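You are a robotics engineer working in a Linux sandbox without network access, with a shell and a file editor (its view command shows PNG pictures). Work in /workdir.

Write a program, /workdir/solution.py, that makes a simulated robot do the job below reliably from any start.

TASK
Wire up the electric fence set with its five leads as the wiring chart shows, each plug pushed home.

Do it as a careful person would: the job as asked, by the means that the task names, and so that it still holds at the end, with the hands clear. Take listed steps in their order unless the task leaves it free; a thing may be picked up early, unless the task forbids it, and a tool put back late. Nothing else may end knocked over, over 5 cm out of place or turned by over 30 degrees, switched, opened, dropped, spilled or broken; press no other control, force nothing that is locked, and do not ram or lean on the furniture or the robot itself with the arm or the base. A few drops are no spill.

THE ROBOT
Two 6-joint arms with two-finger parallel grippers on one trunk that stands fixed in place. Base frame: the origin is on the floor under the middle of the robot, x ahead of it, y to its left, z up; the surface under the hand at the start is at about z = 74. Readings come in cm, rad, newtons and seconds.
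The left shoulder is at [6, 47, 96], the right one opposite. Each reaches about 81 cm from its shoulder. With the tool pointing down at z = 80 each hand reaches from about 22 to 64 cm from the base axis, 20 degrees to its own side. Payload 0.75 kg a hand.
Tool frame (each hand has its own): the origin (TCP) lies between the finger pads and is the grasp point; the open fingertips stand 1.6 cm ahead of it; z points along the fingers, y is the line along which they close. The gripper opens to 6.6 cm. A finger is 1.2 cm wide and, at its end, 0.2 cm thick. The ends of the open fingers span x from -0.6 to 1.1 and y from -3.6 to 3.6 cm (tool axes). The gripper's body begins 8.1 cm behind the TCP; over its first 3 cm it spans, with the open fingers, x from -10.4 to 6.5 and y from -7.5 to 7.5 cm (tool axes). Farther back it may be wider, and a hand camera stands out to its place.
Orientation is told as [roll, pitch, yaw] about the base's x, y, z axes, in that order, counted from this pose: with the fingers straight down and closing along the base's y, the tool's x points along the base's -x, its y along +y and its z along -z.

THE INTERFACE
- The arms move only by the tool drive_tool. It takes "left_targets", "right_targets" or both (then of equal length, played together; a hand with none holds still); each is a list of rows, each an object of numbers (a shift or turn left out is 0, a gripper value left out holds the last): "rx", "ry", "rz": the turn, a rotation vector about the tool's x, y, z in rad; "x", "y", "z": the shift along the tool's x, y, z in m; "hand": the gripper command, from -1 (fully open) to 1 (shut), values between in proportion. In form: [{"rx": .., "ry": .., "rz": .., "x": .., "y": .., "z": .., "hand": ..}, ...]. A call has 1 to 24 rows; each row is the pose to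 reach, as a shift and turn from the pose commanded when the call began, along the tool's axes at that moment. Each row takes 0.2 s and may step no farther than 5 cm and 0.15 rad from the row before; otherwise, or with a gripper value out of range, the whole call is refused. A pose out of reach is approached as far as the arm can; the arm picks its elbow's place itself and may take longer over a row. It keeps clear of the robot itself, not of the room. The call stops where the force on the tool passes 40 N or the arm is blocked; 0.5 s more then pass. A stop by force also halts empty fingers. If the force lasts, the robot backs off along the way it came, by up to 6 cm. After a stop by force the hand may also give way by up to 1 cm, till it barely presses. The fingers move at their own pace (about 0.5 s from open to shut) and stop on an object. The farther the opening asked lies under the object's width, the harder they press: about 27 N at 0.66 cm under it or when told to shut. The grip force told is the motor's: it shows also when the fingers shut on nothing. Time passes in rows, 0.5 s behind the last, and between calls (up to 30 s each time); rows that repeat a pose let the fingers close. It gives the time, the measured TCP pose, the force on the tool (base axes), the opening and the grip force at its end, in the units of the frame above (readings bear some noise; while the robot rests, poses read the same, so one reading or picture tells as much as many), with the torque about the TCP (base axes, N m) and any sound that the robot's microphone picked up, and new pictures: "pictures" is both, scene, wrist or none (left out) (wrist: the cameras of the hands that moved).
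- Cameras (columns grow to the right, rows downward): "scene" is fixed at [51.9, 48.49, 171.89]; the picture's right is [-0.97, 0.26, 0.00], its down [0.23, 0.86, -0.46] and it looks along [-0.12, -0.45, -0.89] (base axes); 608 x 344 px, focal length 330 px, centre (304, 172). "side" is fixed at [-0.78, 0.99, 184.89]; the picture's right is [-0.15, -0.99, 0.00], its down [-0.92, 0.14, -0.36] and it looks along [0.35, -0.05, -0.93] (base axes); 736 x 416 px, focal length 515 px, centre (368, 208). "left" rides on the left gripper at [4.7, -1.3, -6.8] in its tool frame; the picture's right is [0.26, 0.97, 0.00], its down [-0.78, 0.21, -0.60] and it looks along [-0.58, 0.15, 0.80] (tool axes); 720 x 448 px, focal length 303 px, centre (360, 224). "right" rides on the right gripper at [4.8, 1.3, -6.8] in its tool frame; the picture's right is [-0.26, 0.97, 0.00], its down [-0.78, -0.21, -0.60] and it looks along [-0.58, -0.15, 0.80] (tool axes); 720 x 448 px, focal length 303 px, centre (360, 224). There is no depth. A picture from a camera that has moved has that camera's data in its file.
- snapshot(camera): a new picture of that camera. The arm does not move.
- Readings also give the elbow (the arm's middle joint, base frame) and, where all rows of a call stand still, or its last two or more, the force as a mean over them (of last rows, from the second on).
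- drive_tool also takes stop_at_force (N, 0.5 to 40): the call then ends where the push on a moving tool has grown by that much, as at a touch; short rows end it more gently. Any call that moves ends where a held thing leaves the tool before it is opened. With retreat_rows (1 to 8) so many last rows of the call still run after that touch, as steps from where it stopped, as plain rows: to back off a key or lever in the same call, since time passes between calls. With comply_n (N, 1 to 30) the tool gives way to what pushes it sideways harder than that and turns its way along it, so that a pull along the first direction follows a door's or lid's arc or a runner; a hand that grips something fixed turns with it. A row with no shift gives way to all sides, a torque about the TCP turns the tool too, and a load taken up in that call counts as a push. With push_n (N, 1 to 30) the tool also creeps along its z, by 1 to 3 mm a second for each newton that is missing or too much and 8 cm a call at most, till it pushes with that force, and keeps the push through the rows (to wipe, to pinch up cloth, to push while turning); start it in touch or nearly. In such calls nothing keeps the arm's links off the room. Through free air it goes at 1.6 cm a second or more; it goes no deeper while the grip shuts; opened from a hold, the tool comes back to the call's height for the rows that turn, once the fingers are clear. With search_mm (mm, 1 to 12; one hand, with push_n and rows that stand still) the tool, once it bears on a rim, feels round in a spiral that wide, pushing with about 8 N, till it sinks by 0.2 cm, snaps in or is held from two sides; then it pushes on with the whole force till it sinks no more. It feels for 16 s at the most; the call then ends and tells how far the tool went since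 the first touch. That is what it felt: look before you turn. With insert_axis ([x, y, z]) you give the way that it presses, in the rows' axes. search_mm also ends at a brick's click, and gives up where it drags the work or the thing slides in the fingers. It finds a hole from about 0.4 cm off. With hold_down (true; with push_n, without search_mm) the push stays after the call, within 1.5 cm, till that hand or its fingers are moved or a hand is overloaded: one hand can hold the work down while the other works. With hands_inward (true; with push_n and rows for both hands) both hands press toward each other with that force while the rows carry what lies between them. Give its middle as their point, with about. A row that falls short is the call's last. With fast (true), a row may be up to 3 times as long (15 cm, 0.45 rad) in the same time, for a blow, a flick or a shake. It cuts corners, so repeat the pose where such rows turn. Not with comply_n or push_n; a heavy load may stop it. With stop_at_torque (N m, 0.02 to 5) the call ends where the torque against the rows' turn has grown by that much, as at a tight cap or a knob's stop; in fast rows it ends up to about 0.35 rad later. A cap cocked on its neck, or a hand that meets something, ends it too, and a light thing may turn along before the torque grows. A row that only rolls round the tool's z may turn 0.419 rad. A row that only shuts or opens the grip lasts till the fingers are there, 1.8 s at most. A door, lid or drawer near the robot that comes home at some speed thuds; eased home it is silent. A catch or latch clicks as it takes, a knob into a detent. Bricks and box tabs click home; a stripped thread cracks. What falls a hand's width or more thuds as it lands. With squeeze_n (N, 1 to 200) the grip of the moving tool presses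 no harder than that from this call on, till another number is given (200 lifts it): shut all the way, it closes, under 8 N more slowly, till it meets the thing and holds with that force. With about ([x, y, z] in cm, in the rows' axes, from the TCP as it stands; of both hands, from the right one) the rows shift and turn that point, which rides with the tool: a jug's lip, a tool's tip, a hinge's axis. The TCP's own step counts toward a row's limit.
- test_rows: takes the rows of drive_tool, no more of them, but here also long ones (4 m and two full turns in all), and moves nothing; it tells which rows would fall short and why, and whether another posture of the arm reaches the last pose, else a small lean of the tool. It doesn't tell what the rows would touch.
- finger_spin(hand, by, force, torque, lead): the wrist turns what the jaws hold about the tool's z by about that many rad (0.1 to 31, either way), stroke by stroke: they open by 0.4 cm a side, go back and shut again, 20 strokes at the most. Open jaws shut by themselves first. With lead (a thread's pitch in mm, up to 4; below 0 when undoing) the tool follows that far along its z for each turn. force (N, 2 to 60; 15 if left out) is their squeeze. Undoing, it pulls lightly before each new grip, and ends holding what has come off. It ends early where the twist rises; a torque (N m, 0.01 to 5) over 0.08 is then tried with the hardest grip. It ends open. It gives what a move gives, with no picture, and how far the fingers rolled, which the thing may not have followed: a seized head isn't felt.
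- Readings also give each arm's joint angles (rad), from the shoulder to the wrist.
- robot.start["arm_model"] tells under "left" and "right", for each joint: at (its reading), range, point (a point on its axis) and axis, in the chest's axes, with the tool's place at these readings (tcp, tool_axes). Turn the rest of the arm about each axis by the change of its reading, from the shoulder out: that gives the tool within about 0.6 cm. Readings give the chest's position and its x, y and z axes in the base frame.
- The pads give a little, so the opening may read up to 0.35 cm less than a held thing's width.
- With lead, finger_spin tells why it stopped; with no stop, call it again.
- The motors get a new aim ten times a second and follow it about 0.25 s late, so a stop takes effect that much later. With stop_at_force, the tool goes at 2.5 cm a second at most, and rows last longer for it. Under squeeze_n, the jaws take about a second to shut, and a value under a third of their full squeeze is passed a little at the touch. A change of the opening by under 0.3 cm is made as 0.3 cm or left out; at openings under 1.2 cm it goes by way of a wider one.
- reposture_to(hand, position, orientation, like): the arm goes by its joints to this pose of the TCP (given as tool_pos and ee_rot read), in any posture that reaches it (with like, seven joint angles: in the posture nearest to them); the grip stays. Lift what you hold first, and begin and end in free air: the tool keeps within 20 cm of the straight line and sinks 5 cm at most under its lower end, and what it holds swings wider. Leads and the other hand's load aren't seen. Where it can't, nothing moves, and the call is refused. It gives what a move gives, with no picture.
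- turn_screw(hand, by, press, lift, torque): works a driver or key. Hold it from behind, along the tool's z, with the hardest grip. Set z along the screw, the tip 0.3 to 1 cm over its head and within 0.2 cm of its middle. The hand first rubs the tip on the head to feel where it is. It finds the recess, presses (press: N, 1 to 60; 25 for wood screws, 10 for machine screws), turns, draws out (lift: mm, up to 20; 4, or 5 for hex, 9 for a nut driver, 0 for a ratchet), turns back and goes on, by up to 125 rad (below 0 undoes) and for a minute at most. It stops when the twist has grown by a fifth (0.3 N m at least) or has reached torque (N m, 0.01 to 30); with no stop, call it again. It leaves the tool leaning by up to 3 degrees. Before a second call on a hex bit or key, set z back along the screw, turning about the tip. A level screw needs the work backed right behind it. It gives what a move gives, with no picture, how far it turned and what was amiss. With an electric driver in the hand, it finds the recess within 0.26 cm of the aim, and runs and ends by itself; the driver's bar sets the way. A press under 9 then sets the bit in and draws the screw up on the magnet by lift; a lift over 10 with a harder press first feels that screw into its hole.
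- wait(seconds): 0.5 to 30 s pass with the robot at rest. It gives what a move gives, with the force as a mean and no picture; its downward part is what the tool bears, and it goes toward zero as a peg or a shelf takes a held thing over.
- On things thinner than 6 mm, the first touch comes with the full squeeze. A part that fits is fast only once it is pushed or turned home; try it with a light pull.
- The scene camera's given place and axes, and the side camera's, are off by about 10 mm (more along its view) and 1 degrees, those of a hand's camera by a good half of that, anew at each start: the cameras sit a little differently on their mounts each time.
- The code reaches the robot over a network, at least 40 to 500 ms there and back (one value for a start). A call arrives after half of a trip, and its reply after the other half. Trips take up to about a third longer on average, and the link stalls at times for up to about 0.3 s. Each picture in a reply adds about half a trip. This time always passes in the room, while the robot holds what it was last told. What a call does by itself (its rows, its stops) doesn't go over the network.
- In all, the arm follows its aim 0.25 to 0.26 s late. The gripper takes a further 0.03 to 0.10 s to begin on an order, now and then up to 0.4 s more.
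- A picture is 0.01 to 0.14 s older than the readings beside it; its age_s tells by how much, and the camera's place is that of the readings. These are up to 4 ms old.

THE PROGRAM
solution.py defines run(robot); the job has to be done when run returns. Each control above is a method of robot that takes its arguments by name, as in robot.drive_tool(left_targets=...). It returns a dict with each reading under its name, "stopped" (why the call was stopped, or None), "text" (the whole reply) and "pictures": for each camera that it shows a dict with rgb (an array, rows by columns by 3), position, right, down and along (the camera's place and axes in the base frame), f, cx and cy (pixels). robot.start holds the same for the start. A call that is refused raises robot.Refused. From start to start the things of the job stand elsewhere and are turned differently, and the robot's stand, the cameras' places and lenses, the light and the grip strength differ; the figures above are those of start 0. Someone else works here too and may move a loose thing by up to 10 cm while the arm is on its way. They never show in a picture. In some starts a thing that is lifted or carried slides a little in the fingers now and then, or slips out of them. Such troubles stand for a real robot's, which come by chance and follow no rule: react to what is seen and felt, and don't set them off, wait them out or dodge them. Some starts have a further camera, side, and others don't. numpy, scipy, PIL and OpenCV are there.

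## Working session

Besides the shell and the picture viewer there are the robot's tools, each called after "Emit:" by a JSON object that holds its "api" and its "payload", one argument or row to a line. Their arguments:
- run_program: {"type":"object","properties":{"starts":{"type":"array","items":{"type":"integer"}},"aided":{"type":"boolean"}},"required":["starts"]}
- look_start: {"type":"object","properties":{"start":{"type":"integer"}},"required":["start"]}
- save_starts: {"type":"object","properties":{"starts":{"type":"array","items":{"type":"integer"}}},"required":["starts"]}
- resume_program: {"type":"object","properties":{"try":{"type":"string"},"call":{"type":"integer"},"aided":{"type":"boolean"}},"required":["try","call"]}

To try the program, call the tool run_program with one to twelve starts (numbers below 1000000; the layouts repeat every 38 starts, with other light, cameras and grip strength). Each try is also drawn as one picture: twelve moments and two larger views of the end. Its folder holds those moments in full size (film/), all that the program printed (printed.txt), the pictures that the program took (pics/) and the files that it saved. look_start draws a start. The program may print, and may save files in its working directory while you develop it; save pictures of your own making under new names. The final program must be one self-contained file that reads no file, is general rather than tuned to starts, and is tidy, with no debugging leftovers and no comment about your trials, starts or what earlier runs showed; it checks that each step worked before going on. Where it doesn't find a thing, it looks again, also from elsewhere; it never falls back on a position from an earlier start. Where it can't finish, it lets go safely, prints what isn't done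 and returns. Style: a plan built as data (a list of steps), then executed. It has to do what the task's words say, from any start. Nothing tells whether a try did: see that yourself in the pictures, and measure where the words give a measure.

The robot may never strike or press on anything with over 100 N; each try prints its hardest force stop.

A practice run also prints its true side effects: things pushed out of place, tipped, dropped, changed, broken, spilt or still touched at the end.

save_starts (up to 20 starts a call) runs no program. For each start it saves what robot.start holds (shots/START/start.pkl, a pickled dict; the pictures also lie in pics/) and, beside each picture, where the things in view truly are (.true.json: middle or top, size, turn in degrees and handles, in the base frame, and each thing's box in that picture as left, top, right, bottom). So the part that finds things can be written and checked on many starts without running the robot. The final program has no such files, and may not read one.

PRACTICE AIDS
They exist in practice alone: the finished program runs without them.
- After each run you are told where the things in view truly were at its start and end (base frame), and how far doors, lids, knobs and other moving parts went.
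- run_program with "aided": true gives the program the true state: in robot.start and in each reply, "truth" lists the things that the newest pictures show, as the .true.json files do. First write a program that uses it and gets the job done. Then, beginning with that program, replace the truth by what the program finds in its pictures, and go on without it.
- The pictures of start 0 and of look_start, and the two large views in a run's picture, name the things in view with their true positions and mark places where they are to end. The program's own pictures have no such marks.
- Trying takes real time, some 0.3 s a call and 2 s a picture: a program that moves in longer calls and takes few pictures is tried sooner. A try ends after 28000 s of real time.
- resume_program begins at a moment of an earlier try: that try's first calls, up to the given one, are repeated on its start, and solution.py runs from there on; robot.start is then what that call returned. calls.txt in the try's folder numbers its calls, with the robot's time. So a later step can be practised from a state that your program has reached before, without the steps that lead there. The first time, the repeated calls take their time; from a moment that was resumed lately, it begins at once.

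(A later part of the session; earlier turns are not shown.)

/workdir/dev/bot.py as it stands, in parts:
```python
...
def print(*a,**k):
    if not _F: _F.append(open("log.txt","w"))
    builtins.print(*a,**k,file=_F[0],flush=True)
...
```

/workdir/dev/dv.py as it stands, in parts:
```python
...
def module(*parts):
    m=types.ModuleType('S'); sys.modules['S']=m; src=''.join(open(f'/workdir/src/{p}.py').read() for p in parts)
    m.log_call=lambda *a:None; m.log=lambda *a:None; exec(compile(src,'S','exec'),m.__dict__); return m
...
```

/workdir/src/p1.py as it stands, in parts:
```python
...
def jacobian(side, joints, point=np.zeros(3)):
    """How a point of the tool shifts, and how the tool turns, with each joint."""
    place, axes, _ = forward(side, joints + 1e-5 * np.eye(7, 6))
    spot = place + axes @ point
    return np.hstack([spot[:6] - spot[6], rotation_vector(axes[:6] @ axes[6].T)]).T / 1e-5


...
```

```bash
cd /workdir && sed -n 1,290p src/p5.py
```

```text
# -------------------------------------------------------------------------------------- the job


@dataclass(frozen=True)
class Lead:
    colour: str
    sockets: tuple
    cord: float  # how far the cord reaches between the boots without pulling


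WIRING_CHART = [
    Lead("yellow", ("PAINEL SOL", "REGULADOR SOL"), 26.0),
    Lead("blue", ("BATERIA 12 V", "REGULADOR BAT"), 26.0),
    Lead("black", ("REGULADOR CARGA", "ELETRIFICADOR 12 V"), 19.0),
    Lead("red", ("ELETRIFICADOR CERCA", "TESTE CERCA"), 26.0),
    Lead("green", ("ELETRIFICADOR TERRA", "TESTE TERRA"), 26.0),
]
CERTAIN = 0.45  # the merit from which a sighting counts as a plug
DETOUR = 3.0    # the cost of turning a plug in the fingers before it is taken to its socket
ENTERED = 0.9   # how deep a pin slides into its hole at the least before it has to be pushed
# The looks at a socket, the second closer: how far off it may be, and the standpoints of the
# pin's tip to try (before it, beside it, above it).
LOOKS_AT_SOCKET = [((0.4, 0.4, 0.25), ((3.5, 2.6, 1.8), (2, 2.2, 2.2), (4, -2, 2))),
                   ((0.15, 0.15, 0.15), ((1.6, 1.5, 0.9), (1.2, 2.0, 1.3), (2, -1.4, 0.9)))]
TOUCH = 9.5     # the upward force that tells a touch from the joints' friction


class Job:
    def __init__(self, robot):
        self.arms = {side: Arm(robot, side) for side in OUTWARD}
        self.room = Room()
        self.loose = {lead: [] for lead in WIRING_CHART}  # where the loose plugs were last seen
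        self.tried = collections.Counter()  # how often an arm has set out for a socket

    def open_sockets(self, lead):
        return [name for name in lead.sockets if name not in self.room.taken]

    def anchor(self, lead):
        """Where the cord leaves the lead's seated plug, if there is one."""
        return next((Plug(self.room.sockets[name], -Z_AXIS).rear for name in lead.sockets
                     if name in self.room.taken), None)

    # moving

    @staticmethod
    def check(arm, done):
        if not done:
            raise Trouble(f"the {arm.side} arm stopped: {arm.reply['stopped'] or 'out of reach'}")

    def travel(self, arm, goal, **options):
        if arm.leeway(goal) < 0:
            raise Trouble(f"the {arm.side} arm does not reach there")
        self.check(arm, arm.follow(self.room.way(arm, goal), 3.5, **options))

    def carry(self, arm, lead, held, goal):
        anchor = self.anchor(lead)
        tether = None if anchor is None else (anchor, lead.cord)
        self.check(arm, arm.follow(self.room.way(arm, goal, held, tether), 2.0))

    def park(self, side):
        arm = self.arms[side]
        goal = arm.posture([34, 50 * OUTWARD[side], 104], FINGERS_DOWN)
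        if abs(goal - arm.joints).max() > 0.15:
            self.travel(arm, goal)

    def take_arm(self, side):
        """One arm works at a time, the other waits at its own end of the table."""
        self.park("left" if side == "right" else "right")
        return self.arms[side]

    def look_at(self, arm, target, distance=38, plane=None, opening=LOOK_OPENING):
        goal, cost = self.room.viewpoint(arm, target, distance, plane)
        if cost >= BLOCKED:
            raise Trouble(f"the {arm.side} arm has no place to look from")
        self.travel(arm, goal, opening=opening, settle=1, picture=True)
        return arm.view()

    def sink(self, arm, place, axes, way):
        """Goes the last bit to a pose in small steps along a way, or till the fingers touch."""
        self.check(arm, arm.move(place - 0.6 * way, axes, pace=0.6))
        for _ in range(12):
            miss = place - arm.place
            left = miss @ way
            if left < 0.05 or arm.force[2] > TOUCH:
                break
            step = min(left, 0.2) * way + 0.5 * (miss - left * way)
            self.check(arm, arm.nudge(np.zeros(3), step))
        log("   sunk, miss", (arm.place - place) @ axes, "up %.2f" % ((place - arm.place) @ way), "Fz", arm.force[2])  #D
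        arm.relax()

    # finding things

    def calibrate(self, arm, y):
        """Finds where the hand's camera sits on its mount."""
        for x in (30, 34, 27):
            wide = self.look_at(arm, np.array([x, y, TABLE]), opening=FULL_OPENING)
            arm.grip(LOOK_OPENING, 4, picture=True)
            shift, support = find_camera_mount([wide, arm.view()])
            log("mount", arm.side, shift, "%.2f" % support)  #D
            if support > 0.45:
                arm.adopt(replace(arm.calibration, camera=arm.calibration.camera + shift))
                return
        raise Trouble(f"the {arm.side} camera does not show the fingertips")

    def survey(self):
        """Finds the board, the errors of each arm's readings, and the loose plugs."""
        sightings, views = [], []

        def look(target, distance, plane=None):
            views.append(self.look_at(arm, target, distance, plane))
            seen = identify_sockets(views[-1])
            return [(views[-1], seen)] if len(seen) >= 4 else []

        for side, y, near in (("right", -30, (6, 7)), ("left", 16, (3, 2))):
            arm = self.take_arm(side) if side == "left" else self.arms[side]
            self.calibrate(arm, y)
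            views.append(arm.view())
            own = []
            for x, aside in ((40, 0), (49, 0), (58, 0), (53, 10), (45, -10), (56, -8)):
                if len(own) < 2:
                    own += look(np.array([x, y + aside, TABLE]), 38)
            if not own:
                raise Trouble(f"the {side} camera finds no sockets")
            self.room = Room(fit_board(sightings + own)[0])
            sightings += own + look(self.room.sockets[SOCKET_NAMES[near[0]]], 17)
            sightings += look(self.room.sockets[SOCKET_NAMES[near[1]]], 24, X_AXIS)
        board, calibrations = fit_board(sightings)
        log("board", board, [(v.arm.side[0], list(s)) for v, s in sightings])  #D
        self.room = Room(board)
        for arm, calibration in calibrations.items():
            arm.adopt(calibration)
        for view in views:
            view.locate(view.arm.calibration)
        for lead in WIRING_CHART:
            self.loose[lead] = distinct(
                [plug for view in views for plug in self.plugs_in(view, lead, (0,))])[:2]
            log("loose", lead.colour, [(p.middle, round(p.merit, 2)) for p in self.loose[lead]])  #D

    def plugs_in(self, view, lead, dips):
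        """The lead's loose plugs on the table before the board."""
        low, high = self.room.low[:2] - [33, 30], self.room.high[:2] + [-2.5, 30]
        anchor = self.anchor(lead)
        return [plug for plug in find_plugs(view, lead.colour, low, high, TABLE, dips)
                if plug.merit > CERTAIN
                and (anchor is None or 5 < norm(plug.middle - anchor) < lead.cord + 7)]

    def find_loose(self, lead):
        """Looks for the lead's loose plugs: where they should be first, then all around."""
        wanted = len(self.open_sockets(lead))
        x, y, _ = np.mean([self.room.sockets[name] for name in lead.sockets], 0)
        known = [plug.middle for plug in self.loose[lead]]
        spots = [np.mean(known, 0)] + known if wanted == len(known) == 2 else []
        spots += [np.array([x - back, y + aside, TABLE])
                  for aside in (0, 14, -14) for back in (13, 24, 6)]
        arm, found = self.take_arm("left" if y > 0 else "right"), []
        for spot in spots:
            if self.room.viewpoint(arm, spot, 38)[1] < BLOCKED:
                view = self.look_at(arm, spot)
                found = distinct(found + self.plugs_in(view, lead, DIPS if wanted == 1 else (0,)))
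            if len(found) >= wanted:
                break
        log("found", lead.colour, [(p.middle, p.axis, round(p.merit, 2)) for p in found], "expected", known); log_truth(arm, lead.colour)  #D
        if not found:
            raise Trouble(f"no loose {lead.colour} plug is in sight")
        self.loose[lead] = found[:wanted]
        return found[:wanted]

    def size_up(self, arm, lead, plug):
        """The plug's slant. It takes a second view, from the side."""
        for _ in range(3):
            view = self.look_at(arm, plug.middle, 22, plug.plane)
            near = [seen for seen in self.plugs_in(view, lead, DIPS)
                    if norm(seen.middle - plug.middle) < 12]
            if not near:
                raise Trouble(f"the {lead.colour} plug does not show from close by")
            seen, before = near[0], plug
            planes = np.array([before.plane, seen.plane])
            axis = unit(np.linalg.solve(planes.T @ planes + 0.01 * np.eye(3), seen.axis))
            log("   size up", seen.middle, seen.axis, "->", axis, "planes %.2f" % abs(planes[0] @ planes[1]))  #D
            plug = seen
            if abs((seen.middle - before.middle) @ before.plane) < 2 and axis[2] < 0.25:
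                rise = max(0, -4 * axis[2] - 0.4) - max(0, -4 * seen.axis[2] - 0.4)
                sight = seen.middle - view.place
                start = Plug(seen.middle + sight * rise / sight[2] + axis * BODY_LENGTH / 2, axis)
                seen = fit_plug(view, start, seen.plane, (0.4, 0.3, 0.6, 0.01, 0.005), 1)
                log("   sized", seen.middle, seen.axis, "%.2f" % seen.merit); log_truth(arm, lead.colour)  #D
                return seen
        raise Trouble(f"two views of the {lead.colour} plug disagree")

    @staticmethod
    def refind(arm, lead, plug, within):
        """The plug as the camera shows it from just above."""
        view, middle = arm.view(), plug.middle[:2]
        plugs = find_plugs(view, lead.colour, middle - within, middle + within, plug.floor,
                           (max(plug.dip, 0),))
        starts = [seen for seen in plugs if seen.merit > 0.3 and seen.axis @ plug.axis > 0][:1]
        starts.append(plug)
        seen = by_merit(fit_plug(view, start, arm.axes[:, 1], (0.4, 0.3, 0.5, 0.1, 0.02), 1)
                        for start in starts)[0]
        log("   refind", seen.middle, seen.axis, "moved", seen.middle - plug.middle, "%.2f" % seen.merit, len(starts))  #D
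        if seen.merit < (0.3 if len(starts) > 1 else 0.42):
            raise Trouble(f"the {lead.colour} plug is no longer where it lay")
        return seen

    @staticmethod
    def see_held(arm, held):
        """The held plug in the tool's frame, as the camera shows it."""
        view, place, axes = arm.view(), arm.place, arm.axes
        guess = Plug(place + axes @ held.front, axes @ held.axis)
        across = np.cross(axes[:, 1], guess.axis)
        seen = fit_plug(view, guess, across, (0.3, 0.3, 0.05, 0.15, 0.02), 2)
        if held.merit:
            unmoved = fit_plug(view, guess, across, (0.05, 0.05, 0.03, 0.02, 0.02))
            log("     wide %.2f unmoved %.2f" % (seen.merit, unmoved.merit), (seen.tip - unmoved.tip) @ axes)  #D
            seen = unmoved if unmoved.merit > 0.9 * seen.merit else seen
        held = Plug((seen.front - place) @ axes, seen.axis @ axes, seen.merit)
        log("   held", held.front, "back %.2f depth %.2f angle %.1f skew %.1f" % (b := grip_back(held), held.at(-b)[2], np.degrees(np.arctan2(held.axis[0], held.axis[2])), np.degrees(held.axis[1])), "tip", held.tip, "%.2f" % held.merit)  #D
        return held

    # choosing

    def choose_grasp(self, arm, plug, socket):
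        """The best grasp, be it one for plugging in or one after which the plug is levelled."""
        direct, detour = self.room.grasp(arm, plug, socket), self.room.grasp(arm, plug)
        detour.cost += DETOUR + self.room.insertions(arm, USUAL_HOLD, socket)[1].min()
        return min(direct, detour, key=lambda grasp: grasp.cost)

    def choose_plug(self, lead, plugs):
        """Which arm takes which of the loose plugs to which socket."""
        options = []
        for side, plug, name in itertools.product(self.arms, plugs, self.open_sockets(lead)):
            socket = self.room.sockets[name]
            cost = self.choose_grasp(self.arms[side], plug, socket).cost + 2 * self.tried[side, name]
            on_the_left = plug.middle[1] >= max(other.middle[1] for other in plugs)
            if len(plugs) == 2 and on_the_left != (name == lead.sockets[0]):
                cost += 5  # the cord would cross itself
            options.append((cost + 0.05 * norm(plug.middle - socket), side, plug, name))
        cost, side, plug, name = min(options, key=lambda option: option[0])
        if cost >= BLOCKED:
            raise Trouble(f"no arm gets at a {lead.colour} plug")
        self.tried[side, name] += 1
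        return side, plug, name

    def choose_spot(self, arm, lead, socket, avoid=()):
        """A free place on the table for levelling the held plug on its way to the socket."""
        anchor = self.anchor(lead)
        cords = [np.linspace(plugs[0].tip, plugs[-1].tip, 20) for other, plugs in self.loose.items()
                 if plugs and other != lead]
        others = np.vstack([np.zeros(3), *cords, *avoid])
        shifts = grid(np.arange(socket[0] - 25, socket[0] - 7.5, 1.5),
                      arm.place[1] + np.arange(-15, 16, 3), (0,))
        options = []
        for turn in np.radians(range(0, 360, 20)):
            plug = Plug((TABLE + BODY_RADIUS) * Z_AXIS, heading(turn))
            postures = np.array([arm.posture(place + shifts, axes)
                                 for place, axes in (LEVELLING.pose(plug), LEVELLING.hover(plug))])
            costs = self.room.posture_cost(arm, postures).max(0) + BLOCKED * (wrist_turn(*postures) > 1.5)
            costs += 0.3 * wrist_turn(postures[1], arm.joints) + self.room.onward_cost(arm, postures[0], socket)
            costs += 0.08 * norm((shifts - arm.place)[:, :2])
            points = shifts[:, None] + np.linspace(plug.at(-6), plug.tip, 5)
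            costs += 1.5 * np.maximum(0, 2.5 - norm(points[:, :, None] - others).min((1, 2)))
            costs += 5 * np.maximum(0, 1.5 - self.room.distance(points + 0.1 * Z_AXIS, skip_table=True))
            if anchor is not None:
                reach = shifts + plug.rear - anchor
                costs += 1 - unit(reach) @ plug.axis + 3 * np.maximum(0, norm(reach) - lead.cord + 3)
            options.append((costs.min(), Plug(plug.front + shifts[costs.argmin()], plug.axis)))
        cost, spot = min(options, key=lambda option: option[0])
        if cost >= BLOCKED:
            raise Trouble(f"no room to set the {lead.colour} plug down")
        log("spot", spot.front, spot.axis, "cost %.1f" % cost)  #D
        return spot

    # handling a plug

    def approach(self, arm, lead, plug, socket):
        """Hovers over a plug till it has been seen from where its best grasp begins."""
        for _ in range(4):
            grasp = self.choose_grasp(arm, plug, socket)
            log("grasp", np.degrees([grasp.angle, grasp.roll]), "cost %.1f" % grasp.cost)  #D
            if grasp.cost >= BLOCKED:
                raise Trouble(f"the {lead.colour} plug lies out of the gripper's way")
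            goal = arm.posture(*grasp.hover(plug))
            self.travel(arm, goal, opening=PICK_OPENING, settle=1, picture=True)
            before, plug = plug, self.refind(arm, lead, plug, 6)
            if norm(plug.middle - before.middle) < 2 and plug.axis @ before.axis > 0.98:
                break
        return plug, grasp

    def lift(self, arm, held):
        self.check(arm, arm.move(arm.place + 3.5 * Z_AXIS, within=1.0, pace=1.0))
```

```bash
cd /workdir && sed -n 290,520p src/p5.py; cat dev/exp.py; cat dev/devlog.py 2>/dev/null | head -120; ls dev runs | head -150
```

```text
        self.check(arm, arm.move(arm.place + 3.5 * Z_AXIS, within=1.0, pace=1.0))
        return self.see_held(arm, held)

    def pick(self, arm, lead, plug, grasp):
        """Lines the fingers up with a plug and takes it. Gives it in the tool's frame."""
        for _ in range(3):
            place, axes = grasp.pose(plug)
            self.check(arm, arm.move(place - 1.8 * grasp.down(plug), axes, pace=1.5, settle=1,
                                     picture=True))
            plug = self.refind(arm, lead, plug, 2)
            place, axes = grasp.pose(plug)
            off = norm(np.cross(place - arm.place, grasp.down(plug)))
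            if off < 0.6 and axes[:, 1] @ arm.axes[:, 1] > 0.99:
                break
        self.sink(arm, place, axes, grasp.down(plug))
        arm.grip(0, 4)
        if not arm.holds_plug:
            arm.grip(PICK_OPENING)
            raise Trouble(f"the fingers did not close on the {lead.colour} plug alone")
        return self.lift(arm, grasp.held(plug))

    def set_down(self, arm, lead, held, spot):
        """Draws the held plug onto the table till it lies flat; it turns in the eased fingers."""
        place, axes = LEVELLING.pose(spot)
        self.carry(arm, lead, held, arm.posture(place + 3 * Z_AXIS - 2.5 * spot.axis, axes))
        arm.grip(0, 2, squeeze_n=7)
        self.check(arm, arm.move(place + 1.0 * Z_AXIS, axes, pace=0.7))
        self.sink(arm, place - 0.4 * Z_AXIS, axes, -Z_AXIS)

    def level(self, arm, lead, held, socket):
        """Brings the held plug to a good hold for plugging in."""
        used = []
        while not good_hold(held, slack=len(used) / 2):
            if len(used) == 2:
                raise Trouble(f"the {lead.colour} plug does not sit well in the fingers")
            spot = self.choose_spot(arm, lead, socket, used)
            used.append(spot.front)
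            self.set_down(arm, lead, held, spot)
            arm.grip(0, 3, squeeze_n=200)
            held = self.lift(arm, LEVELLING.held(spot))
        return held

    def stand_upright(self, arm, lead, held, socket):
        """Stands the held plug upright and brings it in front of the socket."""
        goals, costs = self.room.insertions(arm, held, socket)
        costs = costs + 0.25 * wrist_turn(goals, arm.joints)
        if costs.min() >= BLOCKED:
            raise Trouble("the plug cannot be held upright over its socket")
        self.carry(arm, lead, held, goals[costs.argmin()])

    def bring_tip(self, arm, held, place, **options):
        axes = turn_onto(arm.axes @ held.axis, -Z_AXIS) @ arm.axes
        self.check(arm, arm.move(place - axes @ held.tip, axes, pace=1.0, **options))

    def see_both(self, arm, held, hole, spread):
        """The held plug and the socket's hole in one picture; None for a hole that is unclear."""
        held = self.see_held(arm, held)
        if not good_hold(held, slack=1.5):
            raise Trouble("the plug has shifted in the fingers")
        found, merit = find_ring(arm.view(faint=3.0), hole, spread)
        log("   ring", found, "moved", found - hole, "%.2f" % merit)  #D
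        return held, found if merit > 0.42 and norm((found - hole) / spread) < 4.5 else None

    def find_hole(self, arm, held, socket):
        """Comes up to the socket in two looks. Gives the held plug and the hole."""
        ahead = unit(arm.axes[:, 2] * [1, 1, 0])
        aside = np.cross(ahead, Z_AXIS) * OUTWARD[arm.side]
        hole = socket
        for spread, standpoints in LOOKS_AT_SOCKET:
            for back, beside, up in standpoints:
                self.bring_tip(arm, held, hole - back * ahead + beside * aside + up * Z_AXIS,
                               settle=1, picture=True)
                held, seen = self.see_both(arm, held, hole, spread)
                if seen is not None:
                    hole = seen
                    break
            else:
                raise Trouble("the socket does not show")
        return held, hole

    def lower(self, arm, held, hole):
        """Lowers the pin's tip on the hole, keeping it lined up, till it is in or held back."""
        held_back = 0.0
        for _ in range(20):
            miss = hole - arm.locate(held.tip)
            depth, off = miss[2], norm(miss[:2])
            log("   miss", miss * 10, "held back %.2f" % held_back)  #D
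            if depth > 0.25 or held_back > 0.4:
                break
            drop = 0.15 if off < 0.12 or not -0.35 < depth < 0.05 else 0.0
            height = arm.place[2]
            self.check(arm, arm.nudge(held.tip, 0.7 * miss * [1, 1, 0] - drop * Z_AXIS))
            if depth > -0.1:
                held_back = max(0, held_back + 0.8 * drop - (height - arm.place[2]))

    def enter(self, arm, held, hole):
        """Lines the pin up with the hole and slides it in. Gives the held plug and the hole."""
        def depth():
            return (hole - arm.locate(held.tip))[2]

        for _ in range(7):
            self.bring_tip(arm, held, hole + 0.6 * Z_AXIS, settle=1, picture=True)
            held, seen = self.see_both(arm, held, hole, (0.1, 0.1, 0.1))
            hole = hole if seen is None else seen
            off = norm((hole - arm.locate(held.tip))[:2])
            if off > 0.5 or arm.axes[2] @ held.axis > -np.cos(0.08):
                continue
            self.lower(arm, held, hole - 0.05 * unit(arm.axes[:, 2] * [1, 1, 0]))
            log("   entry depth %.2f" % depth())  #D
            if depth() > 0.2:
                arm.push_down(7, 8)
                log("   light push depth %.2f" % depth())  #D
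            if depth() < ENTERED:
                arm.feel_down()
                log("   felt depth %.2f" % depth())  #D
            if depth() > ENTERED:
                held = self.see_held(arm, held)
                if depth() > ENTERED - 0.2 and good_hold(held, slack=1.5):
                    return held, hole
            arm.view()  #D
            self.check(arm, arm.move(arm.place + (depth() + 1) * Z_AXIS, within=0.6, pace=0.6))
            held = replace(held, merit=0)
        raise Trouble("the pin does not find the hole")

    def regrip(self, arm, held, hole):
        """Takes hold of a plug that stands in its socket anew, higher up and in line with it."""
        height = max(0, (arm.locate(self.see_held(arm, held).front) - hole)[2])
        if height > PIN_LENGTH - ENTERED + 0.3:
            raise Trouble("the pin has left the hole")
        arm.grip(2.3)
        axes = turn_onto(arm.axes @ USUAL_HOLD.axis, -Z_AXIS) @ arm.axes
        place = hole + (height + 0.3) * Z_AXIS - axes @ USUAL_HOLD.front
        self.check(arm, arm.move(place, axes, within=0.2, pace=0.5))
        arm.grip(0, 4, picture=True)
        log("   regrip at height %.2f" % height)  #D
        if not arm.holds_plug:
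            raise Trouble("the plug has fallen out of its socket")
        return Plug(USUAL_HOLD.at(0.3), USUAL_HOLD.axis)

    def press(self, arm, held, hole, snaps):
        """Pushes the entered plug down till the count of snaps grows. Tells whether it did."""
        for attempt, force in enumerate((26, 30, 28, 30, 28, 30, 30, 30)):
            if arm.snaps > snaps:
                break
            if attempt in (2, 4, 6):
                held = self.regrip(arm, held, hole)
            arm.push_down(force, 15)
            log("   push", force, "front over hole", (arm.locate(held.front) - hole) * 10, arm.snaps > snaps)  #D
            arm.push_down(1, 8)
        return arm.snaps > snaps

    def let_go(self, arm):
        self.check(arm, arm.grip(2.6))
        self.check(arm, arm.move(arm.place - 1.5 * arm.axes[:, 2] + 0.6 * Z_AXIS, within=0.7,
                                 pace=0.7))
        self.check(arm, arm.move(arm.place - 5 * arm.axes[:, 2], pace=1.5))

    def recover(self, arm, lead, socket):
        """Puts down what the hand holds, and draws back."""
        arm.relax()
        if arm.holds_plug:
            with contextlib.suppress(Trouble):
                self.check(arm, arm.move(arm.place + 3.5 * Z_AXIS, within=1.0, pace=1.0))
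                self.set_down(arm, lead, USUAL_HOLD, self.choose_spot(arm, lead, socket))
        arm.grip(PICK_OPENING, squeeze_n=200)
        if arm.place[2] < 90:
            arm.move(arm.place + 2 * Z_AXIS - 3 * arm.axes[:, 2], within=1.5, pace=1.5)

    # the steps

    def plug_in(self, lead):
        """One try at getting one more plug of the lead home."""
        side, plug, name = self.choose_plug(lead, self.find_loose(lead))
        arm, socket = self.take_arm(side), self.room.sockets[name]
        log("plug in", lead.colour, name, side, plug.middle)  #D
        try:
            plug, grasp = self.approach(arm, lead, self.size_up(arm, lead, plug), socket)
            held = self.level(arm, lead, self.pick(arm, lead, plug, grasp), socket)
            self.stand_upright(arm, lead, held, socket)
            held, hole = self.find_hole(arm, held, socket)
            snaps = arm.snaps
            home = self.press(arm, *self.enter(arm, held, hole), snaps)
            self.room.taken.add(name)
            self.loose[lead] = []
            print(f"The {lead.colour} plug in {name}", "is home." if home else "is NOT home.")
            self.let_go(arm)
        except Trouble:
            self.recover(arm, lead, socket)
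            if name not in self.room.taken:
                raise

    def plan(self):
        """The steps that are left after the survey: the leads nearest to the board come first."""
        def nearness(lead):
            return np.mean([plug.front[0] for plug in self.loose[lead]] or [0])

        return [Step(f"plug in one end of the {lead.colour} lead", self.plug_in, (lead,))
                for lead in sorted(WIRING_CHART, key=nearness, reverse=True)
                for _ in lead.sockets]


@dataclass
class Step:
    title: str
    action: callable
    arguments: tuple = ()

    def attempt(self, tries=3):
        for _ in range(tries):
            try:
                self.action(*self.arguments)
                return True
            except Trouble as trouble:
                print(f"TROUBLE in the step '{self.title}': {trouble}.")
        return False


def execute(plan, rounds=2):
    """Carries out the steps; one that keeps failing waits till the others are done."""
    for _ in range(rounds):
        plan = [step for step in plan if not step.attempt()]
    for step in plan:
        print("NOT DONE:", step.title)
    return not plan


def run(robot):
    job = Job(robot)
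    if execute([Step("find the board and the leads", job.survey)]):
        execute(job.plan())
    execute([Step(f"draw the {side} hand clear", job.park, (side,)) for side in OUTWARD])
# exp.py RUN N side < body : builds solution.py for a resume at call N
import sys,glob,subprocess
run,n,side=sys.argv[1],int(sys.argv[2]),sys.argv[3]
f=[f for f in sorted(glob.glob(f'/workdir/runs/{run}/d/*.pkl')) if int(f[-8:-4])<=n][-1]
body=''.join('    '+l for l in sys.stdin)
open('/workdir/src/x_exp.py','w').write(f'''

def run(robot):
    d=load("{f}"); st=robot.start; st["pictures"]=dict.fromkeys(OUTWARD,d["pictures"]["{side}"]); job=Job(robot); st["pictures"]=dict(); arm=job.arms["{side}"]; arm.adopt(Calibration(*d["cal"]))
    arm.aim=arm.joints+JOINT_PLAY*np.clip(arm.joint_step(arm.joints,-Z_AXIS,np.zeros(3))/0.01,-1,1)
    def say(*a): log(*a); builtins.print(*a)
    def state(*a): say(*a,"t %.1f"%arm.reply["t"],arm.place,arm.force,arm.opening,[l for l in arm.reply["text"].split(chr(10)) if l and not l.startswith(("t:","left_","right_","chest","left joints","right joints","pictures","stops"))])
    state("begin")
{body}''')
subprocess.run('python /workdir/dev/build.py dev p1 p2 p3 p4 p5 x_exp',shell=True)
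import pickle, time, os, builtins, numpy as np, cv2
np.set_printoptions(precision=2,suppress=True,linewidth=200)
_F=[]; N=[0]; T0=time.time()
def log(*a):
    if not _F: _F.append(open('log.txt','w'))
    builtins.print(*a,file=_F[0],flush=True)
def log_call(arm,n,options):
    import sys
    r=arm.reply; h=arm.side; N[0]+=1
    fw=sys._getframe(1).f_globals['forward']; p=fw(h,arm.aim)[0]
    extra=[l for l in r['text'].split('\n') if l and not l.startswith(('t:','left_','right_','chest','left joints','right joints','pictures'))]
    log(f"  [{N[0]}] t={r['t']:.0f} {h[0]} n={n} p={arm.place} e={arm.place-p} F={np.round(r[h+'_wrist_force']).astype(int)} w={arm.opening} q={arm.joints}",'PIC' if r.get('pictures') else '',r['stopped'] or '',' | '.join(extra)[:300] if (r['stopped'] or options or 'reach' in r['text'] or 'heard' in r['text']) else '')
    with open('tab.txt','a') as f: builtins.print(N[0],int(h=='left'),int('push_n' in options),*np.round(np.r_[arm.joints,arm.aim,r[h+'_wrist_force'],r[h+'_ft_torque']],5),file=f)
    if r.get('pictures'):
        d={k:v for k,v in r.items() if k!='pictures'}; d['pictures']={c:dict(p,rgb=cv2.imencode('.png',p['rgb'])[1]) for c,p in r['pictures'].items()}
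        c=arm.calibration; d.update(side=h,cal=(c.offsets,c.camera,c.camera_axes),n=N[0]); os.makedirs('d',exist_ok=True); pickle.dump(d,open(f'd/{N[0]:04d}.pkl','wb'))
def load(f):
    d=pickle.load(open(f,'rb'))
    for p in d['pictures'].values():
        if p['rgb'].ndim<3: p['rgb']=cv2.imdecode(p['rgb'],1)
    return d

def log_truth(arm,colour):
    T=[(t['name'][:3],t['centre'],t.get('yaw'),t.get('tilt')) for t in arm.reply.get('truth',[]) if 'plug' in t['name'] and colour in t['name']]
    if T and colour: log('   truth',T)
dev:
__pycache__
a1.py
a2.py
a3.py
a4.py
a5.py
a6.py
a7.py
a8.py
a9.py
b1.py
b2.py
b3.py
b4.py
b5.py
b6.py
b7.py
base.py
bot.py
build.py
c1.pkl
c1.py
c2.py
c3.py
c4.py
c5.py
c6.py
c7.py
c8.py
c9.py
cal.pkl
crop.py
devlog.py
dv.py
e1.pkl
e1.py
e2.py
exp.py
f1.py
f2.py
f3.py
f4.py
fine.py
g1.py
g2.py
g3.py
g4.py
g5.py
g6.py
g7.py
g8.py
g9.py
h1.py
h2.py
k1.py
k2.py
k3.py
kin.py
lg.sh
m_scene_0.png
m_scene_1.png
m_scene_2.png
m_scene_3.png
m_scene_4.png
m_side_0.png
m_side_1.png
m_side_2.png
m_side_3.png
m_side_4.png
mont.py
names.py
p1.py
plan_test.py
plot.py
r1.py
r2.py
r3.py
show.py
sum.sh
t.png
tile.py
truth.py
vis0.py

runs:
002_start1
004_start0
005_start0
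006_start0
007_start0
007_start2
007_start7
007_start8
008_start8
009_start8
010_start0
011_start3
011_start8
012_start0
013_start3
014_start0
015_start0
016_start0
017_start0
018_start0
019_start1
019_start11
019_start13
019_start14
019_start19
019_start22
019_start26
019_start3
019_start31
019_start35
019_start37
019_start7
020_start11
020_start13
020_start22
020_start26
020_start35
020_start6
021_start0
021_start2
022_start0
022_start2
023_start0
024_start0
024_start2
024_start35
024_start7
025_start0
026_start7
027_start7
028_start0
028_start26
028_start7
029_start12
029_start2
029_start20
029_start27
029_start4
029_start5
029_start7
029_start9
030_start20
030_start4
030_start7
```

```bash
cd /workdir && cat src/x_exp.py; cat dev/sum.sh dev/lg.sh dev/show.py dev/dv.py dev/r3.py dev/build.py; cat src/x_two.py; ls runs | tail -15; cat runs/036*/printed.txt | cut -c1-200 | head -60
```

```text
def run(robot):
    d=load("/workdir/runs/031_start4/d/0031.pkl"); st=robot.start; st["pictures"]=dict.fromkeys(OUTWARD,d["pictures"]["left"]); job=Job(robot); st["pictures"]=dict(); arm=job.arms["left"]; arm.adopt(Calibration(*d["cal"]))
    arm.aim=arm.joints+JOINT_PLAY*np.clip(arm.joint_step(arm.joints,-Z_AXIS,np.zeros(3))/0.01,-1,1)
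    def say(*a): log(*a); builtins.print(*a)
    def state(*a): say(*a,"t %.1f"%arm.reply["t"],arm.place,arm.force,arm.opening,[l for l in arm.reply["text"].split(chr(10)) if l and not l.startswith(("t:","left_","right_","chest","left joints","right joints","pictures","stops"))])
    state("begin")
    up=arm.axes.copy(); point=np.array([0.25,0,1.3]); z0=arm.locate(point)
    def tell(*a):
        T=[(t['centre'],t['tilt']) for t in arm.reply.get('truth',[]) if t['name']=='yellow jack plug' and t['centre'][2]>78]
        say(*a,(arm.locate(point)-z0)*10,np.degrees(rotation_vector(arm.axes@up.T)),arm.force,arm.snaps,(arm.aim-arm.joints)*1000,T)
    K=np.array([146,205,300,40,85,14.])
    J=jacobian(arm.side,arm.joints,point); ld=-J[2]/100/K
    say("load",ld*1000,J[:3]@ld)
    base=arm.aim-arm.joints; extra=np.zeros(6)
    for F in (1,2,3,4,6,8,10,12,14,16,18,20,22,24,18,12,6,0):
        miss=(z0-arm.locate(point))*[1,1,0]
        step=arm.joint_step(arm.joints,miss,rotation_vector(up@arm.axes.T),point)
        extra+=0.8*step
        arm.send([arm.joints+base+extra+F*ld]*2,picture=True)
        tell(F)
        if arm.force[2]>30: break
#!/bin/bash
# short summary of a run's log
for d in "$@"; do echo "== $d"; awk '/^  \[[0-9]+\]/{n=$1; if ($0 ~ /stopped|left the tool|thud/) print n, substr($0, index($0,"stopped"),110)} /^TROUBLE|^plug in|^The |^NOT|regrip|felt depth|CRASH|Error/{print n, $0}' $d/log.txt | sed "s/TROUBLE in the step '[^']*'/TROUBLE/" | grep -v "is home\." | cut -c1-140; done
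#!/bin/bash
# lg.sh RUN from to
awk -v a=$2 -v b=$3 '/^  \[[0-9]+\]/{n=substr($1,2,length($1)-2)+0} n>=a && n<=b' /workdir/runs/$1/log.txt | grep -v "candidate\|^     wide" | sed 's/ q=\[[^]]*\]//; s/stops so far.*//; s/np.float64//g; s/array//g' | cut -c1-${4:-200}
from dv import *
# show.py RUN N...  (whole pictures)
run=sys.argv[1]; ims=[]
for n in sys.argv[2:]:
    d=load(f'../runs/{run}/d/{int(n):04d}.pkl'); ims.append(d['pictures'][d['side']]['rgb'])
tile(ims,2,labels=sys.argv[2:],scale=1 if len(ims)<=4 else 0.85)
import sys; sys.path.insert(0,'/workdir/dev'); sys.path.insert(0,'/workdir')
import numpy as np, cv2, glob, pickle, types, time
from devlog import load; from tile import tile
def module(*parts):
    m=types.ModuleType('S'); sys.modules['S']=m; src=''.join(open(f'/workdir/src/{p}.py').read() for p in parts)
    m.log_call=lambda *a:None; m.log=lambda *a:None; exec(compile(src,'S','exec'),m.__dict__); return m
def getarm(S,d,h=None):
    if isinstance(d,str): d=load(d)
    h=h or d['side']; a=S.Arm(types.SimpleNamespace(start=d),h)
    a.adopt(S.Calibration(*d['cal'])); return a
def getview(S,d,**k): return getarm(S,d,**k).view()
def draw(v,pts,box=None,k=3,pad=20):
    U=np.vstack([v.project(np.reshape(p,(-1,3))) for p in pts])
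    if box is None: box=[max(0,int(U[:,0].min())-pad),max(0,int(U[:,1].min())-pad),max(30,int(U[:,0].max())+pad),max(30,int(U[:,1].max())+pad)]
    im=cv2.resize(v.image.astype(np.uint8)[box[1]:box[3],box[0]:box[2]],None,fx=k,fy=k,interpolation=cv2.INTER_CUBIC)
    for u in U: cv2.circle(im,tuple(np.round(((u-box[:2]+0.5)*k-0.5)*4).astype(int).tolist()),5,(255,0,255),-1,cv2.LINE_AA,2)
    return im
# r3.py RUN:N:colour ... draws what find_plugs finds
from dv import *
np.set_printoptions(precision=2,suppress=True,linewidth=200)
S=module('p1','p2','p3')
ims=[];labs=[]
for a in sys.argv[1:]:
    run,n,c=a.split(':'); d=load(f'/workdir/runs/{run}/d/{int(n):04d}.pkl'); v=getarm(S,d).view(faint=5)
    bx=[float(l[7:].split()[0]) for l in open(f'/workdir/runs/{run}/log.txt') if l.startswith('board')][0]
    P=S.find_plugs(v,c,np.array([bx-33,-70]),np.array([bx-2.5,70]),dips=(0,0.45))
    im=np.ascontiguousarray(d['pictures'][d['side']]['rgb'])
    print(a,[t['centre'] for t in d.get('truth',[]) if t['name']==c+' jack plug'])
    for p in P:
        print('   ',p.middle,p.axis,'%.2f'%p.merit)
        U=v.project(S.plug_outline(p.front,p.axis,v.place)[0])
        for u in U: cv2.circle(im,tuple(np.round(u).astype(int).tolist()),0,(255,0,255),-1)
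        cv2.putText(im,'%.2f'%p.merit,tuple((U.max(0)+3).astype(int).tolist()),0,0.45,(255,255,255),1)
    ims.append(im); labs.append(a)
tile(ims,2,labels=labs,scale=1)
import sys,re
src=''.join(open(f'/workdir/src/{p}.py').read() for p in sys.argv[2:])
if sys.argv[1]=='final':
    src=''.join(l for l in src.splitlines(True) if not l.rstrip().endswith('#D'))
else:
    src=src.replace('import cv2\n','import cv2\nimport sys; sys.path.insert(0,"/workdir/dev"); from devlog import *; print=log; cv2.setNumThreads(1)\n',1)
    src=src.replace('import itertools\n','import os; os.environ["OPENBLAS_NUM_THREADS"]="1"; import itertools\n',1)
    src+='''
_run=run
def run(robot):
    try: _run(robot)
    except Exception:
        import traceback; log(traceback.format_exc()); builtins.print('CRASH')
'''
open('/workdir/solution.py','w').write(src.rstrip()+'\n')


def run(robot):
    job = Job(robot)
    if execute([Step("find the board and the leads", job.survey)]):
        execute(job.plan()[:2], 1)
029_start5
029_start7
029_start9
030_start20
030_start4
030_start7
030_start9
031_start2
031_start4
031_start9
032_start9
033_start9
034_start4
035_start4
036_start4
begin t 77.6 [48.35  6.24 85.09] [-4.9  5.8  1.7] 1.28 []
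load [-0.    2.8   1.09  3.02 -1.07  0.  ] [-0.06  0.06 -0.24]
1 [ 0.41 -0.11  0.11] [-0.09 -0.06  0.02] [-3.5  3.2  3.7] 0 [ 0.5  20.68  0.64  1.56 -1.68 -1.57] [([50.0, 6.1, 83.3], 0)]
2 [ 0.17  0.83 -1.87] [0.06 0.29 0.05] [-1.7  3.4  2.7] 0 [ 1.78 22.29  0.19 -0.84  0.12  2.99] [([50.0, 6.2, 83.1], 1)]
3 [ 0.39  0.8  -5.14] [-0.04  0.28  0.23] [-1.   2.2  2.4] 0 [ 1.77 19.66  5.03  5.71 -3.05 -5.29] [([50.0, 6.2, 82.8], 1)]
4 [ 0.4   0.76 -7.01] [-0.1   0.27  0.24] [-0.1  4.5  5. ] 0 [ 3.36 27.64  4.51  1.93 -1.46  2.64] [([50.0, 6.2, 82.6], 1)]
6 [  0.25   1.07 -13.43] [-0.32  0.24  0.43] [-0.3  1.3  4.7] 0 [  4.45  24.2    8.25   9.08  -3.7  -10.03] [([50.0, 6.2, 81.9], 0)]
8 [  0.28   0.91 -16.76] [-0.12  0.11  0.31] [-4.4  6.2 11.2] 0 [ 5.49 36.52 11.33  5.79 -6.45  4.64] [([50.0, 6.2, 81.6], 0)]
10 [  0.61   0.31 -18.26] [ 0.23 -0.17  0.28] [-7.5 10.2 17.3] 0 [  5.22  43.26  18.18   4.12 -14.66  11.9 ] [([50.0, 6.1, 81.5], 1)]
12 [  1.05   0.05 -18.49] [ 0.22 -0.41  0.15] [-8.4 10.4 19.9] 0 [  6.54  51.54  19.05  11.15 -17.2    9.14] [([50.0, 6.1, 81.5], 1)]
14 [  0.76   0.4  -28.09] [ 0.13  0.21 -0.13] [ 2.9 -0.8 14.3] 1 [  9.17  39.54  24.55  21.09 -11.65  -1.11] [([50.0, 6.2, 80.5], 1)]
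16 [  0.88   0.34 -28.35] [-0.05  0.09 -0.15] [-3.3  6.8 23.7] 1 [  8.43  60.89  26.48  22.5  -22.96  12.04] [([50.0, 6.2, 80.5], 1)]
18 [  0.89   0.31 -28.54] [-0.46  0.07  0.06] [-3.8  6.  24.7] 1 [ 10.52  67.67  28.97  25.55 -21.53  11.  ] [([50.0, 6.2, 80.5], 1)]
20 [  0.9    0.28 -28.71] [-0.61 -0.    0.09] [-1.5  3.8 27.2] 1 [ 12.76  74.17  29.32  35.89 -19.62   8.05] [([50.0, 6.2, 80.5], 1)]
22 [  0.7    0.52 -28.77] [-0.5  -0.11  0.23] [ 1.3  4.1 27.6] 1 [ 13.85  79.75  31.5   42.6  -22.25   3.19] [([50.0, 6.2, 80.5], 1)]
24 [  0.49   0.55 -29.01] [-0.14  0.02  0.04] [ 1.9  4.3 28.3] 1 [ 16.41  87.04  31.52  50.22 -18.05   1.91] [([50.0, 6.2, 80.5], 0)]
18 [  0.3    0.88 -28.78] [ 0.15 -0.09  0.02] [ 4.   3.2 22.2] 1 [ 16.81  70.43  23.43  36.59 -14.96  -6.36] [([50.0, 6.2, 80.5], 0)]
12 [  0.22   0.79 -28.61] [ 0.47 -0.32 -0.06] [ 2.8  3.8 16.6] 1 [ 17.01  52.42  16.37  23.54 -10.56  -8.34] [([50.0, 6.2, 80.5], 0)]
6 [  0.13   0.61 -28.45] [ 0.75 -0.49 -0.13] [-3.3 10.9 12.3] 1 [16.71 34.42  9.47  8.59 -8.1  -6.19] [([50.0, 6.2, 80.5], 1)]
0 [  0.12   0.35 -28.16] [ 1.22 -0.49 -0.36] [-3.5  8.2  4.3] 1 [16.15 16.22  3.36 -6.7  -6.31  5.02] [([50.0, 6.1, 80.5], 1)]
```

View /workdir/start0/pics/000_scene.png

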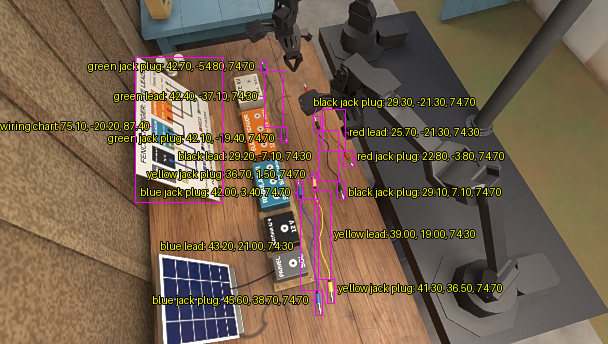

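```bash
cd /workdir/dev && cat > k4.py <<'EOF'
from dv import *
np.set_printoptions(precision=2,suppress=True,linewidth=200)
S=module('p1')
K=np.array([146,205,300,40,85,14.])
for run in ['036_start4','031_start2','031_start9','031_start4']:
    T=np.loadtxt(f'../runs/{run}/tab.txt'); R=[]
    for r in T:
        side='left' if r[1] else 'right'; q=r[3:9]; aim=r[9:15]; w=r[15:21]
        J=S.jacobian(side,q); J[:3]/=100
        pred=-(J.T@w)/K
        R.append(np.r_[r[0],r[2],(aim-q)*1000,pred*1000,J[:3]@(aim-q-pred)*1000])
    R=np.array(R)
    if run[:3]=='036': print(R[:,[0]+list(range(2,17))])
    else: print(run,'std of diff',np.median(abs(R[:,2:8]-R[:,8:14]),0),np.percentile(abs(R[:,14:]),[50,90],axis=0))
EOF
python k4.py
```

```text
[[  1.     0.51  20.68   0.64   1.57  -1.67  -1.57  -0.07   7.24  -0.84  -2.37  -8.77   3.54  -1.13   2.89  -7.96]
 [  2.     1.78  22.28   0.2   -0.84   0.12   2.99   5.75   5.56  -0.7   -0.09 -10.53  -0.01   1.07   5.29  -8.8 ]
 [  3.     1.77  19.66   5.03   5.7   -3.05  -5.29   4.42   5.55   0.38   0.64  -7.97  -4.19  -0.56   4.89  -9.66]
 [  4.     3.36  27.64   4.51   1.93  -1.46   2.64  13.27  12.06   1.79   6.55 -15.65  -3.06   3.66   8.53  -7.96]
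 [  5.     4.45  24.2    8.25   9.08  -3.7  -10.03   3.83  12.79   4.06   9.85  -9.23  -7.03  -1.3    2.87  -7.22]
 [  6.     5.49  36.52  11.33   5.8   -6.46   4.64   5.33  26.19   4.1   12.26 -21.05   2.71  -0.72   4.84  -6.08]
 [  7.     5.22  43.26  18.18   4.12 -14.65  11.9    8.15  39.54   5.21  16.03 -33.58   6.54   0.64   7.19  -3.09]
 [  8.     6.54  51.54  19.05  11.14 -17.2    9.14   6.85  46.02   7.06  22.24 -38.25  11.59  -0.34   6.42  -3.68]
 [  9.     9.18  39.53  24.54  21.09 -11.64  -1.11   7.2   41.52  17.3   46.84 -20.63  -0.99   0.23   0.19   2.53]
 [ 10.     8.42  60.89  26.48  22.5  -22.96  12.03  10.84  60.77  17.03  49.84 -40.81   8.08   2.09   4.18   1.68]
 [ 11.    10.53  67.67  28.97  25.54 -21.53  11.     7.25  63.11  18.    51.49 -39.66  12.33  -0.86   2.84  -1.45]
 [ 12.    12.76  74.17  29.32  35.89 -19.62   8.05   7.41  72.36  23.85  65.85 -39.99   9.17  -0.28   0.24   2.49]
 [ 13.    13.85  79.74  31.49  42.6  -22.25   3.19  14.03  75.44  26.26  77.73 -41.1    9.55   2.05   2.13   1.58]
 [ 14.    16.41  87.04  31.52  50.22 -18.05   1.91  16.    77.71  27.3   80.19 -41.91   7.21   1.58   3.49  -1.05]
 [ 15.    16.81  70.44  23.43  36.58 -14.96  -6.36  19.2   62.46  23.23  64.07 -33.18  -6.28   3.     2.74   0.17]
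 [ 16.    17.    52.43  16.38  23.54 -10.56  -8.34  18.15  45.61  15.9   41.49 -26.72  -8.49   1.84   2.58  -0.48]
 [ 17.    16.71  34.43   9.47   8.6   -8.11  -6.19  21.74  26.58   1.55   5.45 -31.75   0.9    1.32   9.27  -4.91]
 [ 18.    16.15  16.22   3.36  -6.69  -6.31   5.02  14.91   5.49  -4.76 -12.24 -20.27   2.49  -2.13   5.6   -7.84]]
031_start2 std of diff [ 3.83 13.58  4.25  6.55  8.2   4.24] [[ 2.38  2.36  4.99]
 [ 5.88  4.69 10.86]]
031_start9 std of diff [ 2.98 12.76  4.19  5.62  7.08  5.36] [[1.57 1.7  4.39]
 [4.6  4.51 8.65]]
031_start4 std of diff [ 3.78 13.59  4.28  7.85  9.64  4.4 ] [[ 2.38  2.38  6.44]
 [ 5.76  6.88 11.8 ]]
```

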